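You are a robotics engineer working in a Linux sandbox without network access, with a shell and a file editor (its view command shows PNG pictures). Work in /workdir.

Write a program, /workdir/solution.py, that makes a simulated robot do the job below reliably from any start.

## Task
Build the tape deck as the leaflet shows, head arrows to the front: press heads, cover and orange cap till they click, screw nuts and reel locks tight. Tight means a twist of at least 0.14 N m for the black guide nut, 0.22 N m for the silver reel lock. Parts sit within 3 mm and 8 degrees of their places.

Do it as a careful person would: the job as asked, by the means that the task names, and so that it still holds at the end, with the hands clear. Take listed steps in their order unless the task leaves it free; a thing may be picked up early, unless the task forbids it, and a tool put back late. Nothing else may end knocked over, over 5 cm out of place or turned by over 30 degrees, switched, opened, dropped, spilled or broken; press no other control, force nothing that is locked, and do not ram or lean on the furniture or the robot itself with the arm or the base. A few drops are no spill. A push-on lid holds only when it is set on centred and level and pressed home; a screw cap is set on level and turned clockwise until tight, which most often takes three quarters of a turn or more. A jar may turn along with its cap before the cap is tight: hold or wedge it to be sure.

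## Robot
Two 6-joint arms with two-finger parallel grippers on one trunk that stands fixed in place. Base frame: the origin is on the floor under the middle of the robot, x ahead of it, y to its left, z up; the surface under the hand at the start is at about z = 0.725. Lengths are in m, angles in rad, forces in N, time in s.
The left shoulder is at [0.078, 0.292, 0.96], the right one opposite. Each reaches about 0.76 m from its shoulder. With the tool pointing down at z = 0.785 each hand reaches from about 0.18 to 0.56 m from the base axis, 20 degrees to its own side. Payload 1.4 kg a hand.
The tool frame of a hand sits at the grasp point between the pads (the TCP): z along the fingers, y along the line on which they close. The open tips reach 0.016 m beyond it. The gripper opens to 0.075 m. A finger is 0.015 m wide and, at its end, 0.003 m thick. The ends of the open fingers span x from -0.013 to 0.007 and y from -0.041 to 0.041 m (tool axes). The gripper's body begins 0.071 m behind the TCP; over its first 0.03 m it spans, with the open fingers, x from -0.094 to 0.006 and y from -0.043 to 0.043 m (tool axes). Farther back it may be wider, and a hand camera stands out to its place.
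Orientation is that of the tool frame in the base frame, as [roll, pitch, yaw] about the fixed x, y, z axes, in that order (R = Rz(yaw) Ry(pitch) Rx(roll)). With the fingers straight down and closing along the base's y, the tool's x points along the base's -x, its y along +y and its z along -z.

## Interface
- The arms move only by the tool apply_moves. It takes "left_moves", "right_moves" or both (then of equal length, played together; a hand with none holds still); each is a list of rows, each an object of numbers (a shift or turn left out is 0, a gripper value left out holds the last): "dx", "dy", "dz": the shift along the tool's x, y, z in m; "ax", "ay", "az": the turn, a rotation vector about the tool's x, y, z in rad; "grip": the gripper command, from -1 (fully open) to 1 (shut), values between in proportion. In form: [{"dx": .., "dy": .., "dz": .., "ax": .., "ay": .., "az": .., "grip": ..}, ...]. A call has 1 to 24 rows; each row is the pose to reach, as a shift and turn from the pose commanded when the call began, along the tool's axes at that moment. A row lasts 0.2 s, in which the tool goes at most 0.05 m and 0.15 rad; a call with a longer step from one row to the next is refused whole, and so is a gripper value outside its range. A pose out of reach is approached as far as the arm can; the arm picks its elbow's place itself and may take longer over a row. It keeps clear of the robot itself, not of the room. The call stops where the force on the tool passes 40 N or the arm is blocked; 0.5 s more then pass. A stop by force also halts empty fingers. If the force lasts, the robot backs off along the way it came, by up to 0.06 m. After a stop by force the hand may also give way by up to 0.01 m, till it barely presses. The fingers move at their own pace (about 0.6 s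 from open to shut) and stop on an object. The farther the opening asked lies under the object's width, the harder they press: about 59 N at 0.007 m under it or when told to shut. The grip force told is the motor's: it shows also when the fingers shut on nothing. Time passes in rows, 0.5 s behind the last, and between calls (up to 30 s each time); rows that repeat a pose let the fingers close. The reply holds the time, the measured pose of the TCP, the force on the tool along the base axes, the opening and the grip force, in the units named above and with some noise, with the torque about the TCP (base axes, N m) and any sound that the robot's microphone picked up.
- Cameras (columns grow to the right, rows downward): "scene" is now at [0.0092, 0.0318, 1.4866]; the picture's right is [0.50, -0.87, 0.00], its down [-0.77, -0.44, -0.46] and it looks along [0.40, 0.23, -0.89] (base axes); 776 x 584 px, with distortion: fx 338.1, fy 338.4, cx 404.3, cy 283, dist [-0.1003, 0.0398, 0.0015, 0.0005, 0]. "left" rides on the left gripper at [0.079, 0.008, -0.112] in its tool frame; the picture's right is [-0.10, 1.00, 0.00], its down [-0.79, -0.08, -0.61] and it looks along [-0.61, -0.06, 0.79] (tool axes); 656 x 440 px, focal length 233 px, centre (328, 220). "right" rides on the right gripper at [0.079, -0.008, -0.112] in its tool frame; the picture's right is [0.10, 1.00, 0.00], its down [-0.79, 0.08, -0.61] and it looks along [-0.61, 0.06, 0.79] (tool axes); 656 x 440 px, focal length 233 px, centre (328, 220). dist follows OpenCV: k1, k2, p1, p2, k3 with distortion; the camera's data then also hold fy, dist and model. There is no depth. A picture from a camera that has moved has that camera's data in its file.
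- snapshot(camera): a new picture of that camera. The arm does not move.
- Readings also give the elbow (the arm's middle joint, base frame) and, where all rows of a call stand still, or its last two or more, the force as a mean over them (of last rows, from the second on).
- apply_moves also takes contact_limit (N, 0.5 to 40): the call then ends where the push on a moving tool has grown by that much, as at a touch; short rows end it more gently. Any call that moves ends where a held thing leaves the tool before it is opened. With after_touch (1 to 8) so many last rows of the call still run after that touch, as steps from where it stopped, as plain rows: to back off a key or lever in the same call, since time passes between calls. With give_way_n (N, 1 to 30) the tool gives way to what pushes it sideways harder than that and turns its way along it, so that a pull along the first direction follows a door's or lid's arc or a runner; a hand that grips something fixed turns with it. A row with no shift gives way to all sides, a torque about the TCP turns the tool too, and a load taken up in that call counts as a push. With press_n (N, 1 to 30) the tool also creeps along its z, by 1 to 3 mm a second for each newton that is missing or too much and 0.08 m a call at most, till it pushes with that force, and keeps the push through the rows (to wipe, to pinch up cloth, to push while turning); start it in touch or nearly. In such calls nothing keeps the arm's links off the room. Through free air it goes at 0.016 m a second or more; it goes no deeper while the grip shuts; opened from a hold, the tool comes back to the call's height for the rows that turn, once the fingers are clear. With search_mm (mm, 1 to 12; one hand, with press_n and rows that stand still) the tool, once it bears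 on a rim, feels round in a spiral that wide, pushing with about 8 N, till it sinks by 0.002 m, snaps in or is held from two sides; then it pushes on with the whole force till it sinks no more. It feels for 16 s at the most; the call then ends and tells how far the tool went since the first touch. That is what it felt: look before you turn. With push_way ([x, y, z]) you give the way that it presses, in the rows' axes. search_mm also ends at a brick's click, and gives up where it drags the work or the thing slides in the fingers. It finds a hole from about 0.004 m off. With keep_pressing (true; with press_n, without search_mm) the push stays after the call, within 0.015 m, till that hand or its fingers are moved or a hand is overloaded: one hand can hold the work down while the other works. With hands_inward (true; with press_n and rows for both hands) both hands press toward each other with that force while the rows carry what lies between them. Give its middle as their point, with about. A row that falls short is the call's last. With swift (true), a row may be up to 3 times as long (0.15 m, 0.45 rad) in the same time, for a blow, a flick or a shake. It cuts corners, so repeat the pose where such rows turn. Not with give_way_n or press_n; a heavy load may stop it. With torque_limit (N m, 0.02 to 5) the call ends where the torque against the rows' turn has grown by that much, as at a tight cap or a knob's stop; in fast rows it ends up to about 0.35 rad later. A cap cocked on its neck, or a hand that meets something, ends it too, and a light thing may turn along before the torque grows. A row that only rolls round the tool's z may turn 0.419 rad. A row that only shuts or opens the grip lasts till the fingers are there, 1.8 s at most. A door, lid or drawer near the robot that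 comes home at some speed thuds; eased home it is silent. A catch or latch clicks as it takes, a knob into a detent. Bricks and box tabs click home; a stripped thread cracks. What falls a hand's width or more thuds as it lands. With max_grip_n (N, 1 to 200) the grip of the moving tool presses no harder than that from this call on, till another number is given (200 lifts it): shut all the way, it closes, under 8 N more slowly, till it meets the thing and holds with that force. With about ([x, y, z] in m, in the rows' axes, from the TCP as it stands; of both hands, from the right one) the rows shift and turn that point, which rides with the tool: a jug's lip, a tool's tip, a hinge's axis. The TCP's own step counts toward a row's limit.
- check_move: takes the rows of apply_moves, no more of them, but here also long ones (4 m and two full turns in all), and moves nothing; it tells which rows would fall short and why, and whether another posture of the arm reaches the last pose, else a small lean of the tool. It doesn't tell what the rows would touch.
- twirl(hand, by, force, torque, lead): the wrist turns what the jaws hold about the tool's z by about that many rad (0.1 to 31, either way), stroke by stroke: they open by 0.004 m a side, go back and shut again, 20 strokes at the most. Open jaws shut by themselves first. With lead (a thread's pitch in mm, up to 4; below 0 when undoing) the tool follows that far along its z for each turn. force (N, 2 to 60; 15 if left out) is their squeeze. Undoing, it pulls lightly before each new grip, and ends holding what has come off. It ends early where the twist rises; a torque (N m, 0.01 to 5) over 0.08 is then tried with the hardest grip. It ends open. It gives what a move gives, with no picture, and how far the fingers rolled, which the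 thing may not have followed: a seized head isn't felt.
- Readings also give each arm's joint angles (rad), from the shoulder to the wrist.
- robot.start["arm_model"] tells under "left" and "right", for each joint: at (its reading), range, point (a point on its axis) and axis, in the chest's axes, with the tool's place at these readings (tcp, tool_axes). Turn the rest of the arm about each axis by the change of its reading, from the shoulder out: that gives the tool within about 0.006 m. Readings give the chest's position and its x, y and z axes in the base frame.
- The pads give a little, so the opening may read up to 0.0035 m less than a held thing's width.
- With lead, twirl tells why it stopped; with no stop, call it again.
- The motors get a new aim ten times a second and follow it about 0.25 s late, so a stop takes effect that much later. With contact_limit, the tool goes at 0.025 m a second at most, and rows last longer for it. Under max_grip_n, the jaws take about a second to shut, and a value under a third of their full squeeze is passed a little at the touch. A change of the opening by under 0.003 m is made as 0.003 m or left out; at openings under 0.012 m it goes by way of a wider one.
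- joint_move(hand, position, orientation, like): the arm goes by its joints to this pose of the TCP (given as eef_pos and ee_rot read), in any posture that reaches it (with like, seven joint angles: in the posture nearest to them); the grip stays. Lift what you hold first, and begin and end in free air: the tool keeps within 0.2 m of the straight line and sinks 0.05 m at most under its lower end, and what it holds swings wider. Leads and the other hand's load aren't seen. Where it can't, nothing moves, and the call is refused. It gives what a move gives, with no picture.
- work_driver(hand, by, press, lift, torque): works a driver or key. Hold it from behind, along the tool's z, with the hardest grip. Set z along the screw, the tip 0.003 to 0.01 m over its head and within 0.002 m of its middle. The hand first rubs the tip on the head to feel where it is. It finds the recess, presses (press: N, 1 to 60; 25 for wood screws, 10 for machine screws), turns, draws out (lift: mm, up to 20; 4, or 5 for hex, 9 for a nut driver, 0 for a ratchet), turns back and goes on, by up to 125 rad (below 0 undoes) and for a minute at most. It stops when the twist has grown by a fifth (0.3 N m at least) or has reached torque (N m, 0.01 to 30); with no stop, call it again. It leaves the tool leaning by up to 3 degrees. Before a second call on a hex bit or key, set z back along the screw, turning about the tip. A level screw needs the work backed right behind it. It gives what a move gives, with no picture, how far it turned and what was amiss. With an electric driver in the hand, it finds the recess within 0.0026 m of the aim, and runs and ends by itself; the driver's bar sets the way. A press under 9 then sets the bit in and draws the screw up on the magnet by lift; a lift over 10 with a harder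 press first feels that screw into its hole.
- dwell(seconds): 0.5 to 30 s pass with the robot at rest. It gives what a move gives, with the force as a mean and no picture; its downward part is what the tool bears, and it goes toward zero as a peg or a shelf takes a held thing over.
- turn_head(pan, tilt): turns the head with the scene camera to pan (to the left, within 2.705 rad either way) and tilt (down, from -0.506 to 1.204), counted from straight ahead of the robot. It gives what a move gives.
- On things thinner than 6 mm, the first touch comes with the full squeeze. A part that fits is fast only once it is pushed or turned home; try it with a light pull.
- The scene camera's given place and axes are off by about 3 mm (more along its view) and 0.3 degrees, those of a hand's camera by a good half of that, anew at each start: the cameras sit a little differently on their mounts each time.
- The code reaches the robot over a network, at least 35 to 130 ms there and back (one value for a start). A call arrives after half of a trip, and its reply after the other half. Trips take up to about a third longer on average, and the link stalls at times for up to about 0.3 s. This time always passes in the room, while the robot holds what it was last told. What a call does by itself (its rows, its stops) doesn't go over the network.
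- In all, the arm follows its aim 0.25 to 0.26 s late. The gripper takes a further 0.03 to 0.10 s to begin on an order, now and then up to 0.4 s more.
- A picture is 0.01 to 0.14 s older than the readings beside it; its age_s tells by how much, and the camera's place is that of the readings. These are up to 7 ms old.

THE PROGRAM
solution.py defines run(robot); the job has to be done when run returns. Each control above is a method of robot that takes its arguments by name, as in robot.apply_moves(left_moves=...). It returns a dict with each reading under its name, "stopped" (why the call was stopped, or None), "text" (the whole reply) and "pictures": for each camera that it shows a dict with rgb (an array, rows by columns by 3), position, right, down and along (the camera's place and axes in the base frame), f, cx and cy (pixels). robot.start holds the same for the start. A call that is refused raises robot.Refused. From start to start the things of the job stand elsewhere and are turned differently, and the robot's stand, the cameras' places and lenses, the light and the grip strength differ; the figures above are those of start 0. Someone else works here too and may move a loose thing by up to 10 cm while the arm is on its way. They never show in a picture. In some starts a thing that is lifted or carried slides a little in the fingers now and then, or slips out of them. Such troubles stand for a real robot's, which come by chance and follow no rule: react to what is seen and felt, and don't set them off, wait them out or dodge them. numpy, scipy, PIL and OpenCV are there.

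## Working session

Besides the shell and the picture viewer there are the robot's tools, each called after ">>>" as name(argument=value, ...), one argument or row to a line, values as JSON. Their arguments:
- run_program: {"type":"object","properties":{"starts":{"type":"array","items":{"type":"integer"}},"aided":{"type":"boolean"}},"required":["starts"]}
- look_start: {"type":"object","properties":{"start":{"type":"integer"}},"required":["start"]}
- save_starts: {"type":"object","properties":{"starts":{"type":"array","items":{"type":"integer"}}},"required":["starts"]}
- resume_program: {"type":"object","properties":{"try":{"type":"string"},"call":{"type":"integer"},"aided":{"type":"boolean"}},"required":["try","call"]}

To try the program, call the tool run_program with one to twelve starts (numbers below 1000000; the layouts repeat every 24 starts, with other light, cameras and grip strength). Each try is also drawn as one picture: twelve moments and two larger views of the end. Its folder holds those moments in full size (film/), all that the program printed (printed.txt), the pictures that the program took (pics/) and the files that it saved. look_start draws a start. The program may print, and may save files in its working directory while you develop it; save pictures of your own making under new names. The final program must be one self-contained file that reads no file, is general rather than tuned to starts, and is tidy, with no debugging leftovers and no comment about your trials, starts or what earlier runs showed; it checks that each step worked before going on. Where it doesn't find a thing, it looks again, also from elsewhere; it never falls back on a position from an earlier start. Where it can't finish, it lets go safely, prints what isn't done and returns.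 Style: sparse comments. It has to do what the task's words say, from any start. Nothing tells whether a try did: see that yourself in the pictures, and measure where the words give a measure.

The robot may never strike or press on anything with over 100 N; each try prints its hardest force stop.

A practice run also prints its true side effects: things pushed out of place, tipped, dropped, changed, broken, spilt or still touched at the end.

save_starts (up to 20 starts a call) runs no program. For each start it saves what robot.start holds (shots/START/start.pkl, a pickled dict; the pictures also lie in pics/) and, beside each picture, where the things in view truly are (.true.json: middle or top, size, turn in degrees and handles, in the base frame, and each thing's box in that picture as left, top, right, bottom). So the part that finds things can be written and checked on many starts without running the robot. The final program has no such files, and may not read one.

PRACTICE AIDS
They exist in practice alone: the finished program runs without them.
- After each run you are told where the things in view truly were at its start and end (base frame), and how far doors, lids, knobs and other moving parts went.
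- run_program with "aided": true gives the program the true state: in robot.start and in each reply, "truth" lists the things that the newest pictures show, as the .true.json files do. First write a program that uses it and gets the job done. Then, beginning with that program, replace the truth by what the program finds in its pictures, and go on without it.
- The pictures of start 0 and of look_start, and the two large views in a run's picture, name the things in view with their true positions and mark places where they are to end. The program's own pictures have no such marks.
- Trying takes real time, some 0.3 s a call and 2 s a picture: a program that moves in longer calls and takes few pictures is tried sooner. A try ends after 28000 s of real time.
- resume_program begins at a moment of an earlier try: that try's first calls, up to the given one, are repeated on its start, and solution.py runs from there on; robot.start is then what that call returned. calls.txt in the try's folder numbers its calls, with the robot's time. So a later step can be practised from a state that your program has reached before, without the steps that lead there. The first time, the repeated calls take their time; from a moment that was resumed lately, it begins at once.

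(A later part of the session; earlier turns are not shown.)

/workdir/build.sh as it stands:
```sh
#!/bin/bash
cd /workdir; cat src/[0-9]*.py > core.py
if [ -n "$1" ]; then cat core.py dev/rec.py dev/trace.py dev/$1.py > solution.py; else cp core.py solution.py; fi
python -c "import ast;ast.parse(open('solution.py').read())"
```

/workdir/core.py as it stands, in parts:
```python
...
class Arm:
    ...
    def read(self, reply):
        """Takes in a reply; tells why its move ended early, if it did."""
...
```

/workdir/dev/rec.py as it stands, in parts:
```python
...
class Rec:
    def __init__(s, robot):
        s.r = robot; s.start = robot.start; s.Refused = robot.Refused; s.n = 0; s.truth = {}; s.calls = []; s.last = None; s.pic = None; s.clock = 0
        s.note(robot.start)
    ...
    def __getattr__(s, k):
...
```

>>> run_program(
  starts=[100,101,102,103,104,105,106,107,108,109,110,111],
)

```text
start 100: the program crashed; ended at 80 s after 27 calls; force stops 0; side effects: none; picture: runs/024_start100/film.png
truly, at the start (base frame, m): bare tape deck middle [0.51, 0.32, 0.784], turned -90.0 degrees; brass spacer middle [0.356, 0.594, 0.73], turned 148.0 degrees; guide roller middle [0.32, 0.535, 0.733], turned -51.0 degrees; brass spacer middle [0.27, 0.131, 0.73], turned -19.0 degrees; guide roller middle [0.31, 0.063, 0.733], turned -123.0 degrees; capstan sleeve middle [0.453, 0.108, 0.748], turned -90.0 degrees; rubber pinch roller middle [0.453, 0.057, 0.744], turned -90.0 degrees; full silver reel middle [0.605, 0.588, 0.748], turned -90.0 degrees; empty gold reel middle [0.605, 0.052, 0.748], turned -90.0 degrees; black guide nut middle [0.398, 0.641, 0.743], turned -90.0 degrees; silver reel lock middle [0.455, 0.642, 0.744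], turned -90.0 degrees; black guide nut middle [0.398, -0.001, 0.743], turned -90.0 degrees; silver reel lock middle [0.455, -0.002, 0.744], turned -90.0 degrees; black erase head middle [0.51, 0.587, 0.747], turned -78.0 degrees; red record head middle [0.51, 0.639, 0.747], turned -105.0 degrees; green playback head middle [0.512, 0.52, 0.747], turned -36.0 degrees
truly, at the end (base frame, m): bare tape deck middle [0.51, 0.32, 0.784], turned -90.0 degrees; guide roller middle [0.32, 0.535, 0.733], turned -51.0 degrees; brass spacer middle [0.27, 0.131, 0.73], turned -19.0 degrees; guide roller middle [0.31, 0.063, 0.733], turned -123.0 degrees; capstan sleeve middle [0.453, 0.108, 0.748], turned -90.0 degrees; rubber pinch roller middle [0.453, 0.057, 0.744], turned -90.0 degrees; full silver reel middle [0.605, 0.588, 0.748], turned -90.0 degrees; empty gold reel middle [0.605, 0.052, 0.748], turned -90.0 degrees; silver reel lock middle [0.455, 0.642, 0.744], turned -90.0 degrees; black guide nut middle [0.398, -0.001, 0.743], turned -90.0 degrees; silver reel lock middle [0.455, -0.002, 0.744], turned -90.0 degrees; black erase head middle [0.51, 0.587, 0.747], turned -78.0 degrees; red record head middle [0.51, 0.639, 0.747], turned -105.0 degrees; green playback head middle [0.512, 0.52, 0.747], turned -36.0 degrees; head cover middle [0.511, 0.052, 0.751], turned -90.0 degrees; orange roller cap middle [0.453, 0.56, 0.743], turned -90.0 degrees
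entre).round(1)} {s.err(r)}" or f"None at {part.centre.round()} was {part.score:.2f}", [(p.kind.name, round(float(p.score), 2)) for p in s.sightings if p.overlaps(part) and p is not r] or ''); return r
                                                                                   ~~~~~^^^
  File "solution.py", line 2193, in err
    t = s.true(part.kind, part.centre)
  File "solution.py", line 2185, in true
    for t in things:
             ^^^^^^
TypeError: 'function' object is not iterable

Traceback (most recent call last):
  File "solution.py", line 2277, in run
    def run(robot): traced(robot, J)
                    ~~~~~~^^^^^^^^^^
  File "solution.py", line 2263, in traced
    P('END', robot.clock, _time.process_time()); dump()
                                                 ~~~~^^
  File "solution.py", line 2175, in dump
    _pk.dump(dict(log=LOG, calls=R_.calls, start={k: v for k, v in R_.start.items() if k != 'pictures'}), open('log.pkl', 'wb'))
    ~~~~~~~~^^^^^^^^^^^^^^^^^^^^^^^^^^^^^^^^^^^^^^^^^^^^^^^^^^^^^^^^^^^^^^^^^^^^^^^^^^^^^^^^^^^^^^^^^^^^^^^^^^^^^^^^^^^^^^^^^^^^
AttributeError: Can't get local object 'Rec.__getattr__.<locals>.g'

start 101: the program crashed; ended at 90 s after 27 calls; force stops 0; side effects: none; picture: runs/024_start101/film.png
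truly, at the start (base frame, m): bare tape deck middle [0.51, 0.27, 0.784], turned -90.0 degrees; brass spacer middle [0.314, 0.553, 0.73], turned 166.0 degrees; guide roller middle [0.351, 0.525, 0.738], turned -89.0 degrees; brass spacer middle [0.213, 0.077, 0.73], turned 47.0 degrees; guide roller middle [0.353, -0.051, 0.733], turned -83.0 degrees; capstan sleeve middle [0.453, 0.058, 0.748], turned -90.0 degrees; rubber pinch roller middle [0.453, 0.007, 0.744], turned -90.0 degrees; full silver reel middle [0.605, 0.538, 0.748], turned -90.0 degrees; empty gold reel middle [0.605, 0.002, 0.748], turned -90.0 degrees; black guide nut middle [0.384, 0.607, 0.743], turned 178.0 degrees; silver reel lock middle [0.455, 0.592, 0.744], turned -90.0 degrees; black guide nut middle [0.398, -0.051, 0.743], turned -90.0 degrees; silver reel lock middle [0.455, -0.052, 0.744], turned -90.0 degrees; black erase head middle [0.51, 0.537, 0.747], turned -78.0 degrees; red record head middle [0.51, 0.589, 0.747], turned -105.0 degrees; green playback head middle [0.51, 0.485, 0.747], turned -82.0 degrees
truly, at the end (base frame, m): bare tape deck middle [0.51, 0.27, 0.784], turned -90.0 degrees; guide roller middle [0.351, 0.525, 0.738], turned -89.0 degrees; brass spacer middle [0.213, 0.077, 0.73], turned 47.0 degrees; guide roller middle [0.353, -0.051, 0.733], turned -83.0 degrees; capstan sleeve middle [0.453, 0.058, 0.748], turned -90.0 degrees; rubber pinch roller middle [0.453, 0.007, 0.744], turned -90.0 degrees; full silver reel middle [0.605, 0.538, 0.748], turned -90.0 degrees; empty gold reel middle [0.605, 0.002, 0.748], turned -90.0 degrees; silver reel lock middle [0.455, 0.592, 0.744], turned -90.0 degrees; black guide nut middle [0.398, -0.051, 0.743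], turned -90.0 degrees; silver reel lock middle [0.455, -0.052, 0.744], turned -90.0 degrees; black erase head middle [0.51, 0.537, 0.747], turned -78.0 degrees; red record head middle [0.51, 0.589, 0.747], turned -105.0 degrees; green playback head middle [0.51, 0.485, 0.747], turned -82.0 degrees; head cover middle [0.511, 0.002, 0.751], turned -90.0 degrees; orange roller cap middle [0.453, 0.51, 0.743], turned -90.0 degrees
entre).round(1)} {s.err(r)}" or f"None at {part.centre.round()} was {part.score:.2f}", [(p.kind.name, round(float(p.score), 2)) for p in s.sightings if p.overlaps(part) and p is not r] or ''); return r
                                                                                   ~~~~~^^^
  File "solution.py", line 2193, in err
    t = s.true(part.kind, part.centre)
  File "solution.py", line 2185, in true
    for t in things:
             ^^^^^^
TypeError: 'function' object is not iterable

Traceback (most recent call last):
  File "solution.py", line 2277, in run
    def run(robot): traced(robot, J)
                    ~~~~~~^^^^^^^^^^
  File "solution.py", line 2263, in traced
    P('END', robot.clock, _time.process_time()); dump()
                                                 ~~~~^^
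  File "solution.py", line 2175, in dump
    _pk.dump(dict(log=LOG, calls=R_.calls, start={k: v for k, v in R_.start.items() if k != 'pictures'}), open('log.pkl', 'wb'))
    ~~~~~~~~^^^^^^^^^^^^^^^^^^^^^^^^^^^^^^^^^^^^^^^^^^^^^^^^^^^^^^^^^^^^^^^^^^^^^^^^^^^^^^^^^^^^^^^^^^^^^^^^^^^^^^^^^^^^^^^^^^^^
AttributeError: Can't get local object 'Rec.__getattr__.<locals>.g'

start 102: the program crashed; ended at 127 s after 37 calls; force stops 0; side effects: none; picture: runs/024_start102/film.png
truly, at the start (base frame, m): bare tape deck middle [0.51, 0.32, 0.784], turned -90.0 degrees; brass spacer middle [0.327, 0.492, 0.73], turned -29.0 degrees; guide roller middle [0.342, 0.706, 0.733], turned -29.0 degrees; brass spacer middle [0.215, 0.094, 0.73], turned -135.0 degrees; guide roller middle [0.36, 0.046, 0.74], turned -92.0 degrees; capstan sleeve middle [0.453, 0.108, 0.748], turned -90.0 degrees; rubber pinch roller middle [0.453, 0.057, 0.744], turned -90.0 degrees; full silver reel middle [0.605, 0.588, 0.748], turned -90.0 degrees; empty gold reel middle [0.605, 0.052, 0.748], turned -90.0 degrees; black guide nut middle [0.398, 0.641, 0.743], turned -90.0 degrees; silver reel lock middle [0.455, 0.642, 0.744], turned -90.0 degrees; black guide nut middle [0.398, -0.001, 0.743], turned -90.0 degrees; silver reel lock middle [0.455, -0.002, 0.744], turned -90.0 degrees; black erase head middle [0.51, 0.587, 0.747], turned -78.0 degrees; red record head middle [0.514, 0.624, 0.747], turned 96.0 degrees; green playback head middle [0.51, 0.535, 0.747], turned -82.0 degrees
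truly, at the end (base frame, m): bare tape deck middle [0.51, 0.32, 0.784], turned -90.0 degrees; brass spacer middle [0.327, 0.492, 0.73], turned -29.0 degrees; guide roller middle [0.342, 0.706, 0.733], turned -29.0 degrees; brass spacer middle [0.215, 0.094, 0.73], turned -135.0 degrees; guide roller middle [0.36, 0.046, 0.74], turned -92.0 degrees; capstan sleeve middle [0.453, 0.108, 0.748], turned -90.0 degrees; rubber pinch roller middle [0.453, 0.057, 0.744], turned -90.0 degrees; full silver reel middle [0.605, 0.588, 0.748], turned -90.0 degrees; empty gold reel middle [0.605, 0.052, 0.748], turned -90.0 degrees; silver reel lock middle [0.455, 0.642, 0.744], turned -90.0 degrees; black guide nut middle [0.398, -0.001, 0.743], turned -90.0 degrees; silver reel lock middle [0.455, -0.002, 0.744], turned -90.0 degrees; black erase head middle [0.51, 0.587, 0.747], turned -78.0 degrees; red record head middle [0.514, 0.624, 0.747], turned 96.0 degrees; green playback head middle [0.51, 0.535, 0.747], turned -82.0 degrees; head cover middle [0.511, 0.052, 0.751], turned -90.0 degrees
entre).round(1)} {s.err(r)}" or f"None at {part.centre.round()} was {part.score:.2f}", [(p.kind.name, round(float(p.score), 2)) for p in s.sightings if p.overlaps(part) and p is not r] or ''); return r
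                                                                                   ~~~~~^^^
  File "solution.py", line 2193, in err
    t = s.true(part.kind, part.centre)
  File "solution.py", line 2185, in true
    for t in things:
             ^^^^^^
TypeError: 'function' object is not iterable

Traceback (most recent call last):
  File "solution.py", line 2277, in run
    def run(robot): traced(robot, J)
                    ~~~~~~^^^^^^^^^^
  File "solution.py", line 2263, in traced
    P('END', robot.clock, _time.process_time()); dump()
                                                 ~~~~^^
  File "solution.py", line 2175, in dump
    _pk.dump(dict(log=LOG, calls=R_.calls, start={k: v for k, v in R_.start.items() if k != 'pictures'}), open('log.pkl', 'wb'))
    ~~~~~~~~^^^^^^^^^^^^^^^^^^^^^^^^^^^^^^^^^^^^^^^^^^^^^^^^^^^^^^^^^^^^^^^^^^^^^^^^^^^^^^^^^^^^^^^^^^^^^^^^^^^^^^^^^^^^^^^^^^^^
AttributeError: Can't get local object 'Rec.__getattr__.<locals>.g'

start 103: the program crashed; ended at 74 s after 25 calls; force stops 0; side effects: none; picture: runs/024_start103/film.png
truly, at the start (base frame, m): bare tape deck middle [0.51, 0.27, 0.784], turned -90.0 degrees; brass spacer middle [0.322, 0.658, 0.73], turned 99.0 degrees; guide roller middle [0.356, 0.542, 0.733], turned -62.0 degrees; brass spacer middle [0.305, -0.128, 0.73], turned -46.0 degrees; guide roller middle [0.317, 0.062, 0.733], turned 118.0 degrees; capstan sleeve middle [0.453, 0.058, 0.748], turned -90.0 degrees; rubber pinch roller middle [0.464, 0.007, 0.744], turned -87.0 degrees; full silver reel middle [0.605, 0.538, 0.748], turned -90.0 degrees; empty gold reel middle [0.605, 0.002, 0.748], turned -90.0 degrees; black guide nut middle [0.398, 0.591, 0.743], turned -90.0 degrees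; silver reel lock middle [0.456, 0.602, 0.744], turned 125.0 degrees; black guide nut middle [0.398, -0.051, 0.743], turned -90.0 degrees; silver reel lock middle [0.455, -0.052, 0.744], turned -90.0 degrees; black erase head middle [0.51, 0.537, 0.747], turned -78.0 degrees; red record head middle [0.513, 0.605, 0.747], turned 163.0 degrees; green playback head middle [0.51, 0.485, 0.747], turned -82.0 degrees
truly, at the end (base frame, m): bare tape deck middle [0.51, 0.27, 0.784], turned -90.0 degrees; brass spacer middle [0.322, 0.658, 0.73], turned 99.0 degrees; brass spacer middle [0.305, -0.128, 0.73], turned -46.0 degrees; guide roller middle [0.317, 0.062, 0.733], turned 118.0 degrees; capstan sleeve middle [0.453, 0.058, 0.748], turned -90.0 degrees; rubber pinch roller middle [0.464, 0.007, 0.744], turned -87.0 degrees; full silver reel middle [0.605, 0.538, 0.748], turned -90.0 degrees; empty gold reel middle [0.605, 0.002, 0.748], turned -90.0 degrees; black guide nut middle [0.398, 0.591, 0.743], turned -90.0 degrees; silver reel lock middle [0.456, 0.602, 0.744], turned 125.0 degrees; black guide nut middle [0.398, -0.051, 0.743], turned -90.0 degrees; silver reel lock middle [0.455, -0.052, 0.744], turned -90.0 degrees; black erase head middle [0.51, 0.537, 0.747], turned -78.0 degrees; red record head middle [0.513, 0.605, 0.747], turned 163.0 degrees; green playback head middle [0.51, 0.485, 0.747], turned -82.0 degrees; head cover middle [0.511, 0.002, 0.751], turned -90.0 degrees
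entre).round(1)} {s.err(r)}" or f"None at {part.centre.round()} was {part.score:.2f}", [(p.kind.name, round(float(p.score), 2)) for p in s.sightings if p.overlaps(part) and p is not r] or ''); return r
                                                                                   ~~~~~^^^
  File "solution.py", line 2193, in err
    t = s.true(part.kind, part.centre)
  File "solution.py", line 2185, in true
    for t in things:
             ^^^^^^
TypeError: 'function' object is not iterable

Traceback (most recent call last):
  File "solution.py", line 2277, in run
    def run(robot): traced(robot, J)
                    ~~~~~~^^^^^^^^^^
  File "solution.py", line 2263, in traced
    P('END', robot.clock, _time.process_time()); dump()
                                                 ~~~~^^
  File "solution.py", line 2175, in dump
    _pk.dump(dict(log=LOG, calls=R_.calls, start={k: v for k, v in R_.start.items() if k != 'pictures'}), open('log.pkl', 'wb'))
    ~~~~~~~~^^^^^^^^^^^^^^^^^^^^^^^^^^^^^^^^^^^^^^^^^^^^^^^^^^^^^^^^^^^^^^^^^^^^^^^^^^^^^^^^^^^^^^^^^^^^^^^^^^^^^^^^^^^^^^^^^^^^
AttributeError: Can't get local object 'Rec.__getattr__.<locals>.g'

start 104: the program crashed; ended at 101 s after 30 calls; force stops 0; side effects: none; picture: runs/024_start104/film.png
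truly, at the start (base frame, m): bare tape deck middle [0.51, 0.27, 0.784], turned -90.0 degrees; brass spacer middle [0.3, 0.459, 0.73], turned -175.0 degrees; guide roller middle [0.315, 0.602, 0.733], turned -25.0 degrees; brass spacer middle [0.326, -0.141, 0.73], turned 46.0 degrees; guide roller middle [0.315, -0.091, 0.733], turned 19.0 degrees; capstan sleeve middle [0.654, 0.1, 0.748], turned -77.0 degrees; rubber pinch roller middle [0.453, 0.007, 0.744], turned -90.0 degrees; full silver reel middle [0.605, 0.538, 0.748], turned -90.0 degrees; empty gold reel middle [0.605, 0.002, 0.748], turned -90.0 degrees; black guide nut middle [0.398, 0.591, 0.743], turned -90.0 degrees; silver reel lock middle [0.455, 0.592, 0.744], turned -90.0 degrees; black guide nut middle [0.398, -0.051, 0.743], turned -90.0 degrees; silver reel lock middle [0.455, -0.052, 0.744], turned -90.0 degrees; black erase head middle [0.494, 0.534, 0.747], turned 107.0 degrees; red record head middle [0.51, 0.589, 0.747], turned -105.0 degrees; green playback head middle [0.51, 0.485, 0.747], turned -82.0 degrees
truly, at the end (base frame, m): bare tape deck middle [0.51, 0.27, 0.784], turned -90.0 degrees; brass spacer middle [0.3, 0.459, 0.73], turned -175.0 degrees; guide roller middle [0.315, 0.602, 0.733], turned -25.0 degrees; brass spacer middle [0.326, -0.141, 0.73], turned 46.0 degrees; guide roller middle [0.315, -0.091, 0.733], turned 19.0 degrees; capstan sleeve middle [0.654, 0.1, 0.748], turned -77.0 degrees; rubber pinch roller middle [0.453, 0.007, 0.744], turned -90.0 degrees; full silver reel middle [0.605, 0.538, 0.748], turned -90.0 degrees; empty gold reel middle [0.605, 0.002, 0.748], turned -90.0 degrees; black guide nut middle [0.398, 0.591, 0.743], turned -90.0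 degrees; silver reel lock middle [0.455, 0.592, 0.744], turned -90.0 degrees; black guide nut middle [0.398, -0.051, 0.743], turned -90.0 degrees; silver reel lock middle [0.455, -0.052, 0.744], turned -90.0 degrees; black erase head middle [0.494, 0.534, 0.747], turned 107.0 degrees; red record head middle [0.51, 0.589, 0.747], turned -105.0 degrees; green playback head middle [0.51, 0.485, 0.747], turned -82.0 degrees
entre).round(1)} {s.err(r)}" or f"None at {part.centre.round()} was {part.score:.2f}", [(p.kind.name, round(float(p.score), 2)) for p in s.sightings if p.overlaps(part) and p is not r] or ''); return r
                                                                                   ~~~~~^^^
  File "solution.py", line 2193, in err
    t = s.true(part.kind, part.centre)
  File "solution.py", line 2185, in true
    for t in things:
             ^^^^^^
TypeError: 'function' object is not iterable

Traceback (most recent call last):
  File "solution.py", line 2277, in run
    def run(robot): traced(robot, J)
                    ~~~~~~^^^^^^^^^^
  File "solution.py", line 2263, in traced
    P('END', robot.clock, _time.process_time()); dump()
                                                 ~~~~^^
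  File "solution.py", line 2175, in dump
    _pk.dump(dict(log=LOG, calls=R_.calls, start={k: v for k, v in R_.start.items() if k != 'pictures'}), open('log.pkl', 'wb'))
    ~~~~~~~~^^^^^^^^^^^^^^^^^^^^^^^^^^^^^^^^^^^^^^^^^^^^^^^^^^^^^^^^^^^^^^^^^^^^^^^^^^^^^^^^^^^^^^^^^^^^^^^^^^^^^^^^^^^^^^^^^^^^
AttributeError: Can't get local object 'Rec.__getattr__.<locals>.g'

start 105: the program crashed; ended at 71 s after 24 calls; force stops 0; side effects: none; picture: runs/024_start105/film.png
truly, at the start (base frame, m): bare tape deck middle [0.51, 0.32, 0.784], turned -90.0 degrees; brass spacer middle [0.203, 0.603, 0.73], turned 70.0 degrees; guide roller middle [0.33, 0.602, 0.733], turned -5.0 degrees; brass spacer middle [0.371, 0.088, 0.742], turned -132.0 degrees; guide roller middle [0.318, 0.119, 0.733], turned 171.0 degrees; capstan sleeve middle [0.453, 0.108, 0.748], turned -90.0 degrees; rubber pinch roller middle [0.453, 0.057, 0.744], turned -90.0 degrees; full silver reel middle [0.605, 0.588, 0.748], turned -90.0 degrees; empty gold reel middle [0.605, 0.052, 0.748], turned -90.0 degrees; black guide nut middle [0.398, 0.641, 0.743], turned -90.0 degrees; silver reel lock middle [0.455, 0.642, 0.744], turned -90.0 degrees; black guide nut middle [0.398, -0.001, 0.743], turned -90.0 degrees; silver reel lock middle [0.455, -0.002, 0.744], turned -90.0 degrees; black erase head middle [0.51, 0.587, 0.747], turned -78.0 degrees; red record head middle [0.51, 0.624, 0.747], turned 175.0 degrees; green playback head middle [0.51, 0.535, 0.747], turned -82.0 degrees
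truly, at the end (base frame, m): bare tape deck middle [0.51, 0.32, 0.784], turned -90.0 degrees; brass spacer middle [0.203, 0.603, 0.73], turned 70.0 degrees; brass spacer middle [0.371, 0.088, 0.742], turned -132.0 degrees; guide roller middle [0.318, 0.119, 0.733], turned 171.0 degrees; capstan sleeve middle [0.453, 0.108, 0.748], turned -90.0 degrees; rubber pinch roller middle [0.453, 0.057, 0.744], turned -90.0 degrees; full silver reel middle [0.605, 0.588, 0.748], turned -90.0 degrees; empty gold reel middle [0.605, 0.052, 0.748], turned -90.0 degrees; silver reel lock middle [0.455, 0.642, 0.744], turned -90.0 degrees; black guide nut middle [0.398, -0.001, 0.743], turned -90.0 degrees; silver reel lock middle [0.455, -0.002, 0.744], turned -90.0 degrees; black erase head middle [0.51, 0.587, 0.747], turned -78.0 degrees; red record head middle [0.51, 0.624, 0.747], turned 175.0 degrees; green playback head middle [0.51, 0.535, 0.747], turned -82.0 degrees; head cover middle [0.511, 0.052, 0.751], turned -90.0 degrees; orange roller cap middle [0.453, 0.56, 0.743], turned -90.0 degrees
entre).round(1)} {s.err(r)}" or f"None at {part.centre.round()} was {part.score:.2f}", [(p.kind.name, round(float(p.score), 2)) for p in s.sightings if p.overlaps(part) and p is not r] or ''); return r
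                                                                                   ~~~~~^^^
  File "solution.py", line 2193, in err
    t = s.true(part.kind, part.centre)
  File "solution.py", line 2185, in true
    for t in things:
             ^^^^^^
TypeError: 'function' object is not iterable

Traceback (most recent call last):
  File "solution.py", line 2277, in run
    def run(robot): traced(robot, J)
                    ~~~~~~^^^^^^^^^^
  File "solution.py", line 2263, in traced
    P('END', robot.clock, _time.process_time()); dump()
                                                 ~~~~^^
  File "solution.py", line 2175, in dump
    _pk.dump(dict(log=LOG, calls=R_.calls, start={k: v for k, v in R_.start.items() if k != 'pictures'}), open('log.pkl', 'wb'))
    ~~~~~~~~^^^^^^^^^^^^^^^^^^^^^^^^^^^^^^^^^^^^^^^^^^^^^^^^^^^^^^^^^^^^^^^^^^^^^^^^^^^^^^^^^^^^^^^^^^^^^^^^^^^^^^^^^^^^^^^^^^^^
AttributeError: Can't get local object 'Rec.__getattr__.<locals>.g'

start 106: the program crashed; ended at 87 s after 27 calls; force stops 0; side effects: none; picture: runs/024_start106/film.png
truly, at the start (base frame, m): bare tape deck middle [0.51, 0.27, 0.784], turned -90.0 degrees; brass spacer middle [0.191, 0.436, 0.73], turned -15.0 degrees; guide roller middle [0.335, 0.481, 0.733], turned 76.0 degrees; brass spacer middle [0.256, 0.01, 0.73], turned 140.0 degrees; guide roller middle [0.33, -0.055, 0.733], turned -5.0 degrees; capstan sleeve middle [0.453, 0.058, 0.748], turned -90.0 degrees; rubber pinch roller middle [0.453, 0.007, 0.744], turned -90.0 degrees; full silver reel middle [0.605, 0.538, 0.748], turned -90.0 degrees; empty gold reel middle [0.605, 0.002, 0.748], turned -90.0 degrees; black guide nut middle [0.394, 0.581, 0.743], turned -100.0 degrees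; silver reel lock middle [0.455, 0.592, 0.744], turned -90.0 degrees; black guide nut middle [0.398, -0.051, 0.743], turned -90.0 degrees; silver reel lock middle [0.455, -0.052, 0.744], turned -90.0 degrees; black erase head middle [0.51, 0.537, 0.747], turned -78.0 degrees; red record head middle [0.51, 0.589, 0.747], turned -105.0 degrees; green playback head middle [0.51, 0.485, 0.747], turned -82.0 degrees
truly, at the end (base frame, m): bare tape deck middle [0.51, 0.27, 0.784], turned -90.0 degrees; guide roller middle [0.335, 0.481, 0.733], turned 76.0 degrees; brass spacer middle [0.256, 0.01, 0.73], turned 140.0 degrees; guide roller middle [0.33, -0.055, 0.733], turned -5.0 degrees; capstan sleeve middle [0.453, 0.058, 0.748], turned -90.0 degrees; rubber pinch roller middle [0.453, 0.007, 0.744], turned -90.0 degrees; full silver reel middle [0.605, 0.538, 0.748], turned -90.0 degrees; empty gold reel middle [0.605, 0.002, 0.748], turned -90.0 degrees; black guide nut middle [0.394, 0.581, 0.743], turned -100.0 degrees; silver reel lock middle [0.455, 0.592, 0.744], turned -90.0 degrees; black guide nut middle [0.398, -0.051, 0.743], turned -90.0 degrees; silver reel lock middle [0.455, -0.052, 0.744], turned -90.0 degrees; black erase head middle [0.51, 0.537, 0.747], turned -78.0 degrees; red record head middle [0.51, 0.589, 0.747], turned -105.0 degrees; green playback head middle [0.51, 0.485, 0.747], turned -82.0 degrees; head cover middle [0.511, 0.002, 0.751], turned -90.0 degrees
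entre).round(1)} {s.err(r)}" or f"None at {part.centre.round()} was {part.score:.2f}", [(p.kind.name, round(float(p.score), 2)) for p in s.sightings if p.overlaps(part) and p is not r] or ''); return r
                                                                                   ~~~~~^^^
  File "solution.py", line 2193, in err
    t = s.true(part.kind, part.centre)
  File "solution.py", line 2185, in true
    for t in things:
             ^^^^^^
TypeError: 'function' object is not iterable

Traceback (most recent call last):
  File "solution.py", line 2277, in run
    def run(robot): traced(robot, J)
                    ~~~~~~^^^^^^^^^^
  File "solution.py", line 2263, in traced
    P('END', robot.clock, _time.process_time()); dump()
                                                 ~~~~^^
  File "solution.py", line 2175, in dump
    _pk.dump(dict(log=LOG, calls=R_.calls, start={k: v for k, v in R_.start.items() if k != 'pictures'}), open('log.pkl', 'wb'))
    ~~~~~~~~^^^^^^^^^^^^^^^^^^^^^^^^^^^^^^^^^^^^^^^^^^^^^^^^^^^^^^^^^^^^^^^^^^^^^^^^^^^^^^^^^^^^^^^^^^^^^^^^^^^^^^^^^^^^^^^^^^^^
AttributeError: Can't get local object 'Rec.__getattr__.<locals>.g'

start 107: the program crashed; ended at 75 s after 25 calls; force stops 0; side effects: none; picture: runs/024_start107/film.png
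truly, at the start (base frame, m): bare tape deck middle [0.491, 0.364, 0.782], turned 0.0 degrees; brass spacer middle [0.308, 0.518, 0.73], turned 2.0 degrees; guide roller middle [0.302, 0.657, 0.733], turned 52.0 degrees; brass spacer middle [0.274, 0.132, 0.73], turned -105.0 degrees; guide roller middle [0.347, 0.155, 0.733], turned 81.0 degrees; capstan sleeve middle [0.453, 0.108, 0.748], turned -90.0 degrees; rubber pinch roller middle [0.457, 0.151, 0.744], turned 116.0 degrees; full silver reel middle [0.605, 0.588, 0.748], turned -90.0 degrees; empty gold reel middle [0.605, 0.052, 0.748], turned -90.0 degrees; black guide nut middle [0.398, 0.641, 0.743], turned -90.0 degrees; silver reel lock middle [0.455, 0.642, 0.744], turned -90.0 degrees; black guide nut middle [0.398, -0.001, 0.743], turned -90.0 degrees; silver reel lock middle [0.455, -0.002, 0.744], turned -90.0 degrees; black erase head middle [0.51, 0.587, 0.747], turned -78.0 degrees; red record head middle [0.51, 0.639, 0.747], turned -105.0 degrees; green playback head middle [0.51, 0.535, 0.747], turned -82.0 degrees
truly, at the end (base frame, m): bare tape deck middle [0.491, 0.364, 0.782], turned 0.0 degrees; brass spacer middle [0.308, 0.518, 0.73], turned 2.0 degrees; brass spacer middle [0.274, 0.132, 0.73], turned -105.0 degrees; guide roller middle [0.347, 0.155, 0.733], turned 81.0 degrees; capstan sleeve middle [0.453, 0.108, 0.748], turned -90.0 degrees; rubber pinch roller middle [0.457, 0.151, 0.744], turned 116.0 degrees; full silver reel middle [0.605, 0.588, 0.748], turned -90.0 degrees; empty gold reel middle [0.605, 0.052, 0.748], turned -90.0 degrees; silver reel lock middle [0.455, 0.642, 0.744], turned -90.0 degrees; black guide nut middle [0.398, -0.001, 0.743], turned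 -90.0 degrees; silver reel lock middle [0.455, -0.002, 0.744], turned -90.0 degrees; black erase head middle [0.51, 0.587, 0.747], turned -78.0 degrees; red record head middle [0.51, 0.639, 0.747], turned -105.0 degrees; green playback head middle [0.51, 0.535, 0.747], turned -82.0 degrees; head cover middle [0.511, 0.052, 0.751], turned -90.0 degrees; orange roller cap middle [0.449, 0.574, 0.743], turned 73.0 degrees
entre).round(1)} {s.err(r)}" or f"None at {part.centre.round()} was {part.score:.2f}", [(p.kind.name, round(float(p.score), 2)) for p in s.sightings if p.overlaps(part) and p is not r] or ''); return r
                                                                                   ~~~~~^^^
  File "solution.py", line 2193, in err
    t = s.true(part.kind, part.centre)
  File "solution.py", line 2185, in true
    for t in things:
             ^^^^^^
TypeError: 'function' object is not iterable

Traceback (most recent call last):
  File "solution.py", line 2277, in run
    def run(robot): traced(robot, J)
                    ~~~~~~^^^^^^^^^^
  File "solution.py", line 2263, in traced
    P('END', robot.clock, _time.process_time()); dump()
                                                 ~~~~^^
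  File "solution.py", line 2175, in dump
    _pk.dump(dict(log=LOG, calls=R_.calls, start={k: v for k, v in R_.start.items() if k != 'pictures'}), open('log.pkl', 'wb'))
    ~~~~~~~~^^^^^^^^^^^^^^^^^^^^^^^^^^^^^^^^^^^^^^^^^^^^^^^^^^^^^^^^^^^^^^^^^^^^^^^^^^^^^^^^^^^^^^^^^^^^^^^^^^^^^^^^^^^^^^^^^^^^
AttributeError: Can't get local object 'Rec.__getattr__.<locals>.g'

start 108: the program crashed; ended at 76 s after 26 calls; force stops 0; side effects: none; picture: runs/024_start108/film.png
truly, at the start (base frame, m): bare tape deck middle [0.51, 0.27, 0.784], turned -90.0 degrees; brass spacer middle [0.372, 0.52, 0.742], turned -153.0 degrees; guide roller middle [0.32, 0.623, 0.733], turned 146.0 degrees; brass spacer middle [0.327, -0.117, 0.73], turned 52.0 degrees; guide roller middle [0.3, 0.007, 0.733], turned -112.0 degrees; capstan sleeve middle [0.464, 0.044, 0.748], turned 38.0 degrees; rubber pinch roller middle [0.453, 0.007, 0.744], turned -90.0 degrees; full silver reel middle [0.605, 0.538, 0.748], turned -90.0 degrees; empty gold reel middle [0.605, 0.002, 0.748], turned -90.0 degrees; black guide nut middle [0.398, 0.591, 0.743], turned -90.0 degrees; silver reel lock middle [0.455, 0.592, 0.744], turned -90.0 degrees; black guide nut middle [0.398, -0.051, 0.743], turned -90.0 degrees; silver reel lock middle [0.455, -0.052, 0.744], turned -90.0 degrees; black erase head middle [0.51, 0.537, 0.747], turned -78.0 degrees; red record head middle [0.51, 0.589, 0.747], turned -105.0 degrees; green playback head middle [0.51, 0.485, 0.747], turned -82.0 degrees
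truly, at the end (base frame, m): bare tape deck middle [0.51, 0.27, 0.784], turned -90.0 degrees; brass spacer middle [0.372, 0.52, 0.742], turned -153.0 degrees; brass spacer middle [0.327, -0.117, 0.73], turned 52.0 degrees; guide roller middle [0.3, 0.007, 0.733], turned -112.0 degrees; capstan sleeve middle [0.464, 0.044, 0.748], turned 38.0 degrees; rubber pinch roller middle [0.453, 0.007, 0.744], turned -90.0 degrees; full silver reel middle [0.605, 0.538, 0.748], turned -90.0 degrees; empty gold reel middle [0.605, 0.002, 0.748], turned -90.0 degrees; silver reel lock middle [0.455, 0.592, 0.744], turned -90.0 degrees; black guide nut middle [0.398, -0.051, 0.743], turned -90.0 degrees; silver reel lock middle [0.455, -0.052, 0.744], turned -90.0 degrees; black erase head middle [0.51, 0.537, 0.747], turned -78.0 degrees; red record head middle [0.51, 0.589, 0.747], turned -105.0 degrees; green playback head middle [0.51, 0.485, 0.747], turned -82.0 degrees; head cover middle [0.511, 0.002, 0.751], turned -90.0 degrees; orange roller cap middle [0.453, 0.51, 0.743], turned -90.0 degrees
entre).round(1)} {s.err(r)}" or f"None at {part.centre.round()} was {part.score:.2f}", [(p.kind.name, round(float(p.score), 2)) for p in s.sightings if p.overlaps(part) and p is not r] or ''); return r
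                                                                                   ~~~~~^^^
  File "solution.py", line 2193, in err
    t = s.true(part.kind, part.centre)
  File "solution.py", line 2185, in true
    for t in things:
             ^^^^^^
TypeError: 'function' object is not iterable

Traceback (most recent call last):
  File "solution.py", line 2277, in run
    def run(robot): traced(robot, J)
                    ~~~~~~^^^^^^^^^^
  File "solution.py", line 2263, in traced
    P('END', robot.clock, _time.process_time()); dump()
                                                 ~~~~^^
  File "solution.py", line 2175, in dump
    _pk.dump(dict(log=LOG, calls=R_.calls, start={k: v for k, v in R_.start.items() if k != 'pictures'}), open('log.pkl', 'wb'))
    ~~~~~~~~^^^^^^^^^^^^^^^^^^^^^^^^^^^^^^^^^^^^^^^^^^^^^^^^^^^^^^^^^^^^^^^^^^^^^^^^^^^^^^^^^^^^^^^^^^^^^^^^^^^^^^^^^^^^^^^^^^^^
AttributeError: Can't get local object 'Rec.__getattr__.<locals>.g'

start 109: the program crashed; ended at 65 s after 22 calls; force stops 0; side effects: none; picture: runs/024_start109/film.png
truly, at the start (base frame, m): bare tape deck middle [0.51, 0.27, 0.784], turned -90.0 degrees; brass spacer middle [0.308, 0.64, 0.73], turned 87.0 degrees; guide roller middle [0.315, 0.443, 0.733], turned -134.0 degrees; brass spacer middle [0.365, -0.095, 0.73], turned 75.0 degrees; guide roller middle [0.352, 0.074, 0.733], turned 160.0 degrees; capstan sleeve middle [0.453, 0.058, 0.748], turned -90.0 degrees; rubber pinch roller middle [0.453, 0.007, 0.744], turned -90.0 degrees; full silver reel middle [0.605, 0.538, 0.748], turned -90.0 degrees; empty gold reel middle [0.605, 0.002, 0.748], turned -90.0 degrees; black guide nut middle [0.398, 0.591, 0.743], turned -90.0 degrees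; silver reel lock middle [0.455, 0.592, 0.744], turned -90.0 degrees; black guide nut middle [0.398, -0.051, 0.743], turned -90.0 degrees; silver reel lock middle [0.455, -0.052, 0.744], turned -90.0 degrees; black erase head middle [0.51, 0.537, 0.747], turned -78.0 degrees; red record head middle [0.51, 0.589, 0.747], turned -105.0 degrees; green playback head middle [0.51, 0.485, 0.747], turned -82.0 degrees
truly, at the end (base frame, m): bare tape deck middle [0.51, 0.27, 0.784], turned -90.0 degrees; guide roller middle [0.315, 0.443, 0.733], turned -134.0 degrees; brass spacer middle [0.365, -0.095, 0.73], turned 75.0 degrees; guide roller middle [0.352, 0.074, 0.733], turned 160.0 degrees; capstan sleeve middle [0.453, 0.058, 0.748], turned -90.0 degrees; rubber pinch roller middle [0.453, 0.007, 0.744], turned -90.0 degrees; full silver reel middle [0.605, 0.538, 0.748], turned -90.0 degrees; empty gold reel middle [0.605, 0.002, 0.748], turned -90.0 degrees; silver reel lock middle [0.455, 0.592, 0.744], turned -90.0 degrees; black guide nut middle [0.398, -0.051, 0.743], turned -90.0 degrees; silver reel lock middle [0.455, -0.052, 0.744], turned -90.0 degrees; black erase head middle [0.51, 0.537, 0.747], turned -78.0 degrees; red record head middle [0.51, 0.589, 0.747], turned -105.0 degrees; green playback head middle [0.51, 0.485, 0.747], turned -82.0 degrees; head cover middle [0.511, 0.002, 0.751], turned -90.0 degrees; orange roller cap middle [0.453, 0.51, 0.743], turned -90.0 degrees
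entre).round(1)} {s.err(r)}" or f"None at {part.centre.round()} was {part.score:.2f}", [(p.kind.name, round(float(p.score), 2)) for p in s.sightings if p.overlaps(part) and p is not r] or ''); return r
                                                                                   ~~~~~^^^
  File "solution.py", line 2193, in err
    t = s.true(part.kind, part.centre)
  File "solution.py", line 2185, in true
    for t in things:
             ^^^^^^
TypeError: 'function' object is not iterable

Traceback (most recent call last):
  File "solution.py", line 2277, in run
    def run(robot): traced(robot, J)
                    ~~~~~~^^^^^^^^^^
  File "solution.py", line 2263, in traced
    P('END', robot.clock, _time.process_time()); dump()
                                                 ~~~~^^
  File "solution.py", line 2175, in dump
    _pk.dump(dict(log=LOG, calls=R_.calls, start={k: v for k, v in R_.start.items() if k != 'pictures'}), open('log.pkl', 'wb'))
    ~~~~~~~~^^^^^^^^^^^^^^^^^^^^^^^^^^^^^^^^^^^^^^^^^^^^^^^^^^^^^^^^^^^^^^^^^^^^^^^^^^^^^^^^^^^^^^^^^^^^^^^^^^^^^^^^^^^^^^^^^^^^
AttributeError: Can't get local object 'Rec.__getattr__.<locals>.g'

start 110: the program crashed; ended at 68 s after 23 calls; force stops 0; side effects: none; picture: runs/024_start110/film.png
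truly, at the start (base frame, m): bare tape deck middle [0.51, 0.27, 0.784], turned -90.0 degrees; brass spacer middle [0.392, 0.513, 0.742], turned 151.0 degrees; guide roller middle [0.303, 0.435, 0.733], turned 132.0 degrees; brass spacer middle [0.261, 0.027, 0.73], turned -155.0 degrees; guide roller middle [0.319, 0.022, 0.733], turned -100.0 degrees; capstan sleeve middle [0.453, 0.058, 0.748], turned -90.0 degrees; rubber pinch roller middle [0.453, 0.007, 0.744], turned -90.0 degrees; full silver reel middle [0.605, 0.538, 0.748], turned -90.0 degrees; empty gold reel middle [0.605, 0.002, 0.748], turned -90.0 degrees; black guide nut middle [0.398, 0.591, 0.743], turned -90.0 degrees; silver reel lock middle [0.455, 0.592, 0.744], turned -90.0 degrees; black guide nut middle [0.393, -0.043, 0.743], turned 89.0 degrees; silver reel lock middle [0.455, -0.052, 0.744], turned -90.0 degrees; black erase head middle [0.51, 0.537, 0.747], turned -78.0 degrees; red record head middle [0.51, 0.589, 0.747], turned -105.0 degrees; green playback head middle [0.51, 0.485, 0.747], turned -82.0 degrees
truly, at the end (base frame, m): bare tape deck middle [0.51, 0.27, 0.784], turned -90.0 degrees; brass spacer middle [0.392, 0.513, 0.742], turned 151.0 degrees; guide roller middle [0.303, 0.435, 0.733], turned 132.0 degrees; brass spacer middle [0.261, 0.027, 0.73], turned -155.0 degrees; guide roller middle [0.319, 0.022, 0.733], turned -100.0 degrees; capstan sleeve middle [0.453, 0.058, 0.748], turned -90.0 degrees; rubber pinch roller middle [0.453, 0.007, 0.744], turned -90.0 degrees; full silver reel middle [0.605, 0.538, 0.748], turned -90.0 degrees; empty gold reel middle [0.605, 0.002, 0.748], turned -90.0 degrees; silver reel lock middle [0.455, 0.592, 0.744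], turned -90.0 degrees; black guide nut middle [0.393, -0.043, 0.743], turned 89.0 degrees; silver reel lock middle [0.455, -0.052, 0.744], turned -90.0 degrees; black erase head middle [0.51, 0.537, 0.747], turned -78.0 degrees; red record head middle [0.51, 0.589, 0.747], turned -105.0 degrees; green playback head middle [0.51, 0.485, 0.747], turned -82.0 degrees; head cover middle [0.511, 0.002, 0.751], turned -90.0 degrees
entre).round(1)} {s.err(r)}" or f"None at {part.centre.round()} was {part.score:.2f}", [(p.kind.name, round(float(p.score), 2)) for p in s.sightings if p.overlaps(part) and p is not r] or ''); return r
                                                                                   ~~~~~^^^
  File "solution.py", line 2193, in err
    t = s.true(part.kind, part.centre)
  File "solution.py", line 2185, in true
    for t in things:
             ^^^^^^
TypeError: 'function' object is not iterable

Traceback (most recent call last):
  File "solution.py", line 2277, in run
    def run(robot): traced(robot, J)
                    ~~~~~~^^^^^^^^^^
  File "solution.py", line 2263, in traced
    P('END', robot.clock, _time.process_time()); dump()
                                                 ~~~~^^
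  File "solution.py", line 2175, in dump
    _pk.dump(dict(log=LOG, calls=R_.calls, start={k: v for k, v in R_.start.items() if k != 'pictures'}), open('log.pkl', 'wb'))
    ~~~~~~~~^^^^^^^^^^^^^^^^^^^^^^^^^^^^^^^^^^^^^^^^^^^^^^^^^^^^^^^^^^^^^^^^^^^^^^^^^^^^^^^^^^^^^^^^^^^^^^^^^^^^^^^^^^^^^^^^^^^^
AttributeError: Can't get local object 'Rec.__getattr__.<locals>.g'

start 111: the program crashed; ended at 96 s after 26 calls; force stops 0; side effects: none; picture: runs/024_start111/film.png
truly, at the start (base frame, m): bare tape deck middle [0.51, 0.27, 0.784], turned -90.0 degrees; brass spacer middle [0.238, 0.655, 0.73], turned 37.0 degrees; guide roller middle [0.323, 0.441, 0.733], turned 48.0 degrees; brass spacer middle [0.361, -0.085, 0.73], turned -141.0 degrees; guide roller middle [0.347, 0.021, 0.738], turned -88.0 degrees; capstan sleeve middle [0.453, 0.058, 0.748], turned -90.0 degrees; rubber pinch roller middle [0.453, 0.007, 0.744], turned -90.0 degrees; full silver reel middle [0.605, 0.538, 0.748], turned -90.0 degrees; empty gold reel middle [0.605, 0.002, 0.748], turned -90.0 degrees; black guide nut middle [0.398, 0.591, 0.743], turned -90.0 degrees; silver reel lock middle [0.455, 0.592, 0.744], turned -90.0 degrees; black guide nut middle [0.406, -0.042, 0.743], turned -28.0 degrees; silver reel lock middle [0.455, -0.052, 0.744], turned -90.0 degrees; black erase head middle [0.51, 0.537, 0.747], turned -78.0 degrees; red record head middle [0.51, 0.589, 0.747], turned -105.0 degrees; green playback head middle [0.51, 0.485, 0.747], turned -82.0 degrees
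truly, at the end (base frame, m): bare tape deck middle [0.51, 0.27, 0.784], turned -90.0 degrees; brass spacer middle [0.238, 0.655, 0.73], turned 37.0 degrees; guide roller middle [0.323, 0.441, 0.733], turned 48.0 degrees; brass spacer middle [0.361, -0.085, 0.73], turned -141.0 degrees; guide roller middle [0.347, 0.021, 0.738], turned -88.0 degrees; capstan sleeve middle [0.453, 0.058, 0.748], turned -90.0 degrees; rubber pinch roller middle [0.453, 0.007, 0.744], turned -90.0 degrees; full silver reel middle [0.605, 0.538, 0.748], turned -90.0 degrees; empty gold reel middle [0.605, 0.002, 0.748], turned -90.0 degrees; silver reel lock middle [0.455, 0.592, 0.744], turned -90.0 degrees; black guide nut middle [0.406, -0.042, 0.743], turned -28.0 degrees; silver reel lock middle [0.455, -0.052, 0.744], turned -90.0 degrees; black erase head middle [0.51, 0.537, 0.747], turned -78.0 degrees; red record head middle [0.51, 0.589, 0.747], turned -105.0 degrees; green playback head middle [0.51, 0.485, 0.747], turned -82.0 degrees; head cover middle [0.511, 0.002, 0.751], turned -90.0 degrees
entre).round(1)} {s.err(r)}" or f"None at {part.centre.round()} was {part.score:.2f}", [(p.kind.name, round(float(p.score), 2)) for p in s.sightings if p.overlaps(part) and p is not r] or ''); return r
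                                                                                   ~~~~~^^^
  File "solution.py", line 2193, in err
    t = s.true(part.kind, part.centre)
  File "solution.py", line 2185, in true
    for t in things:
             ^^^^^^
TypeError: 'function' object is not iterable

Traceback (most recent call last):
  File "solution.py", line 2277, in run
    def run(robot): traced(robot, J)
                    ~~~~~~^^^^^^^^^^
  File "solution.py", line 2263, in traced
    P('END', robot.clock, _time.process_time()); dump()
                                                 ~~~~^^
  File "solution.py", line 2175, in dump
    _pk.dump(dict(log=LOG, calls=R_.calls, start={k: v for k, v in R_.start.items() if k != 'pictures'}), open('log.pkl', 'wb'))
    ~~~~~~~~^^^^^^^^^^^^^^^^^^^^^^^^^^^^^^^^^^^^^^^^^^^^^^^^^^^^^^^^^^^^^^^^^^^^^^^^^^^^^^^^^^^^^^^^^^^^^^^^^^^^^^^^^^^^^^^^^^^^
AttributeError: Can't get local object 'Rec.__getattr__.<locals>.g'
```

```bash
cd /workdir; python - <<'E'
p='dev/rec.py';s=open(p).read()
s=s.replace("s.r = robot; s.start","s.things = None; s.r = robot; s.start");open(p,'w').write(s)
p='dev/smoke.py';s=open(p).read()
s=s.replace("    floor=0\n","    floor=0\n    def __getattr__(s,k): return lambda **kw:None\n");open(p,'w').write(s)
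E
./build.sh full; python dev/smoke.py 3 2>&1 | tail -3; grep -n "getattr\|hasattr" dev/trace.py dev/rec.py; grep -h SURVEY runs/024_start1*/out.txt | cut -c1-90; grep -h "feel" runs/024_start1*/out.txt | cut -c1-150
```

```text
silver reel lock: it has slipped in the fingers
failed []
todo 0
dev/trace.py:6:        things = getattr(s.robot, 'things', None)
dev/trace.py:10:        if not hasattr(s, 'TD'): return None
dev/trace.py:21:        LOG.append(dict(tag=s.tag, pic=s.robot.pic, truth=getattr(s.robot, 'things', None), q=s.arm.q, tool=s.arm.pose, cam=s.camera, deck=s.deck, board=s.board, opening=s.arm.opening,
dev/rec.py:13:    def __getattr__(s, k):
dev/rec.py:14:        f = getattr(s.r, k)
24 SURVEY [] silve reel 0.92 [604. 599. 751.] t0; head cover 0.89 [509.  51. 751.] t0; gol
25 SURVEY [] head cover 0.97 [512.   5. 751.] t0; silve reel 0.94 [607. 541. 750.] t0; pin
34 SURVEY [] head cover 0.95 [511.  54. 751.] t0; silve reel 0.92 [607. 590. 748.] t0; gol
23 SURVEY [] silve reel 0.92 [603. 539. 748.] t0; head cover 0.89 [508.   1. 750.] t0; gol
27 SURVEY [] silve reel 0.97 [604. 539. 750.] t0; head cover 0.92 [512.   1. 751.] t0; ree
21 SURVEY [] silve reel 0.86 [612. 584. 750.] t0; gold reel 0.84 [608.  48. 749.] t0; head
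25 SURVEY [] head cover 0.97 [513.   6. 751.] t0; gold reel 0.89 [607.   6. 749.] t0; reel
23 SURVEY [] head cover 0.94 [514.  45. 753.] t0; reel lock 0.97 [457. -10. 744.] t0; pinc
23 SURVEY [] silve reel 0.97 [602. 539. 748.] t0; head cover 0.89 [510.  -0. 751.] t0; gol
20 SURVEY [] reel lock 0.98 [454. 596. 744.] t0; silve reel 0.84 [603. 542. 749.] t0; head
20 SURVEY [] gold reel 0.90 [602.   4. 749.] t0; silve reel 0.89 [603. 540. 749.] t0; head
24 SURVEY [] silve reel 0.96 [601. 534. 749.] t0; reel lock 0.98 [452. 589. 744.] t0; head
12  feel 787.0 corr [ 0.4 -0.  -1.8] tips 0.1 Fz 6.3 mount [-0.1  1.8 -0.1] base [-0.01 -0.07]
12  feel 787.0 corr [-0.3  0.   1.9] tips -0.08 Fz 4.8 mount [-0.9 -1.   2.7] base [ 0.01 -0.13]
13  feel 787.0 corr [ 0.2 -0.  -1. ] tips 0.04 Fz 6.6 mount [ 1.7  0.8 -0.2] base [ 0.03 -0.08]
12  feel 787.0 corr [ 0.2 -0.  -1.1] tips 0.05 Fz 5.0 mount [ 1.1  0.5 -0.9] base [ 0.13 -0.08]
12  feel 787.0 corr [ 0.  -0.  -0.1] tips 0.0 Fz 4.6 mount [-0.8  0.2 -0.5] base [-0.01 -0.11]
12  feel 787.0 corr [-0.2  0.   1.4] tips -0.06 Fz 4.8 mount [ 1.6 -1.2  0.8] base [-0.06 -0.17]
12  feel 787.0 corr [ 0.5 -0.  -2.9] tips 0.13 Fz 7.9 mount [-0.4  2.6 -1.2] base [ 0.07 -0.03]
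12  feel 787.0 corr [-0.3  0.   1.5] tips -0.08 Fz 4.9 mount [-0.2  0.2  4.2] base [-0.18 -0.42]
12  feel 787.0 corr [ 0.3 -0.  -1.6] tips 0.07 Fz 7.1 mount [-1.   1.  -2.4] base [-0.03 -0.01]
12  feel 787.0 corr [ 0.1 -0.  -0.5] tips 0.02 Fz 6.3 mount [ 0.5  0.2 -0.9] base [ 0.01 -0.22]
12  feel 787.0 corr [ 0. -0. -0.] tips 0.0 Fz 5.7 mount [-1.   1.   3.2] base [-0.26  0.1 ]
12  feel 787.0 corr [-0.   0.   0.2] tips -0.01 Fz 4.9 mount [1.1 0.3 1.9] base [-0.06 -0.17]
```

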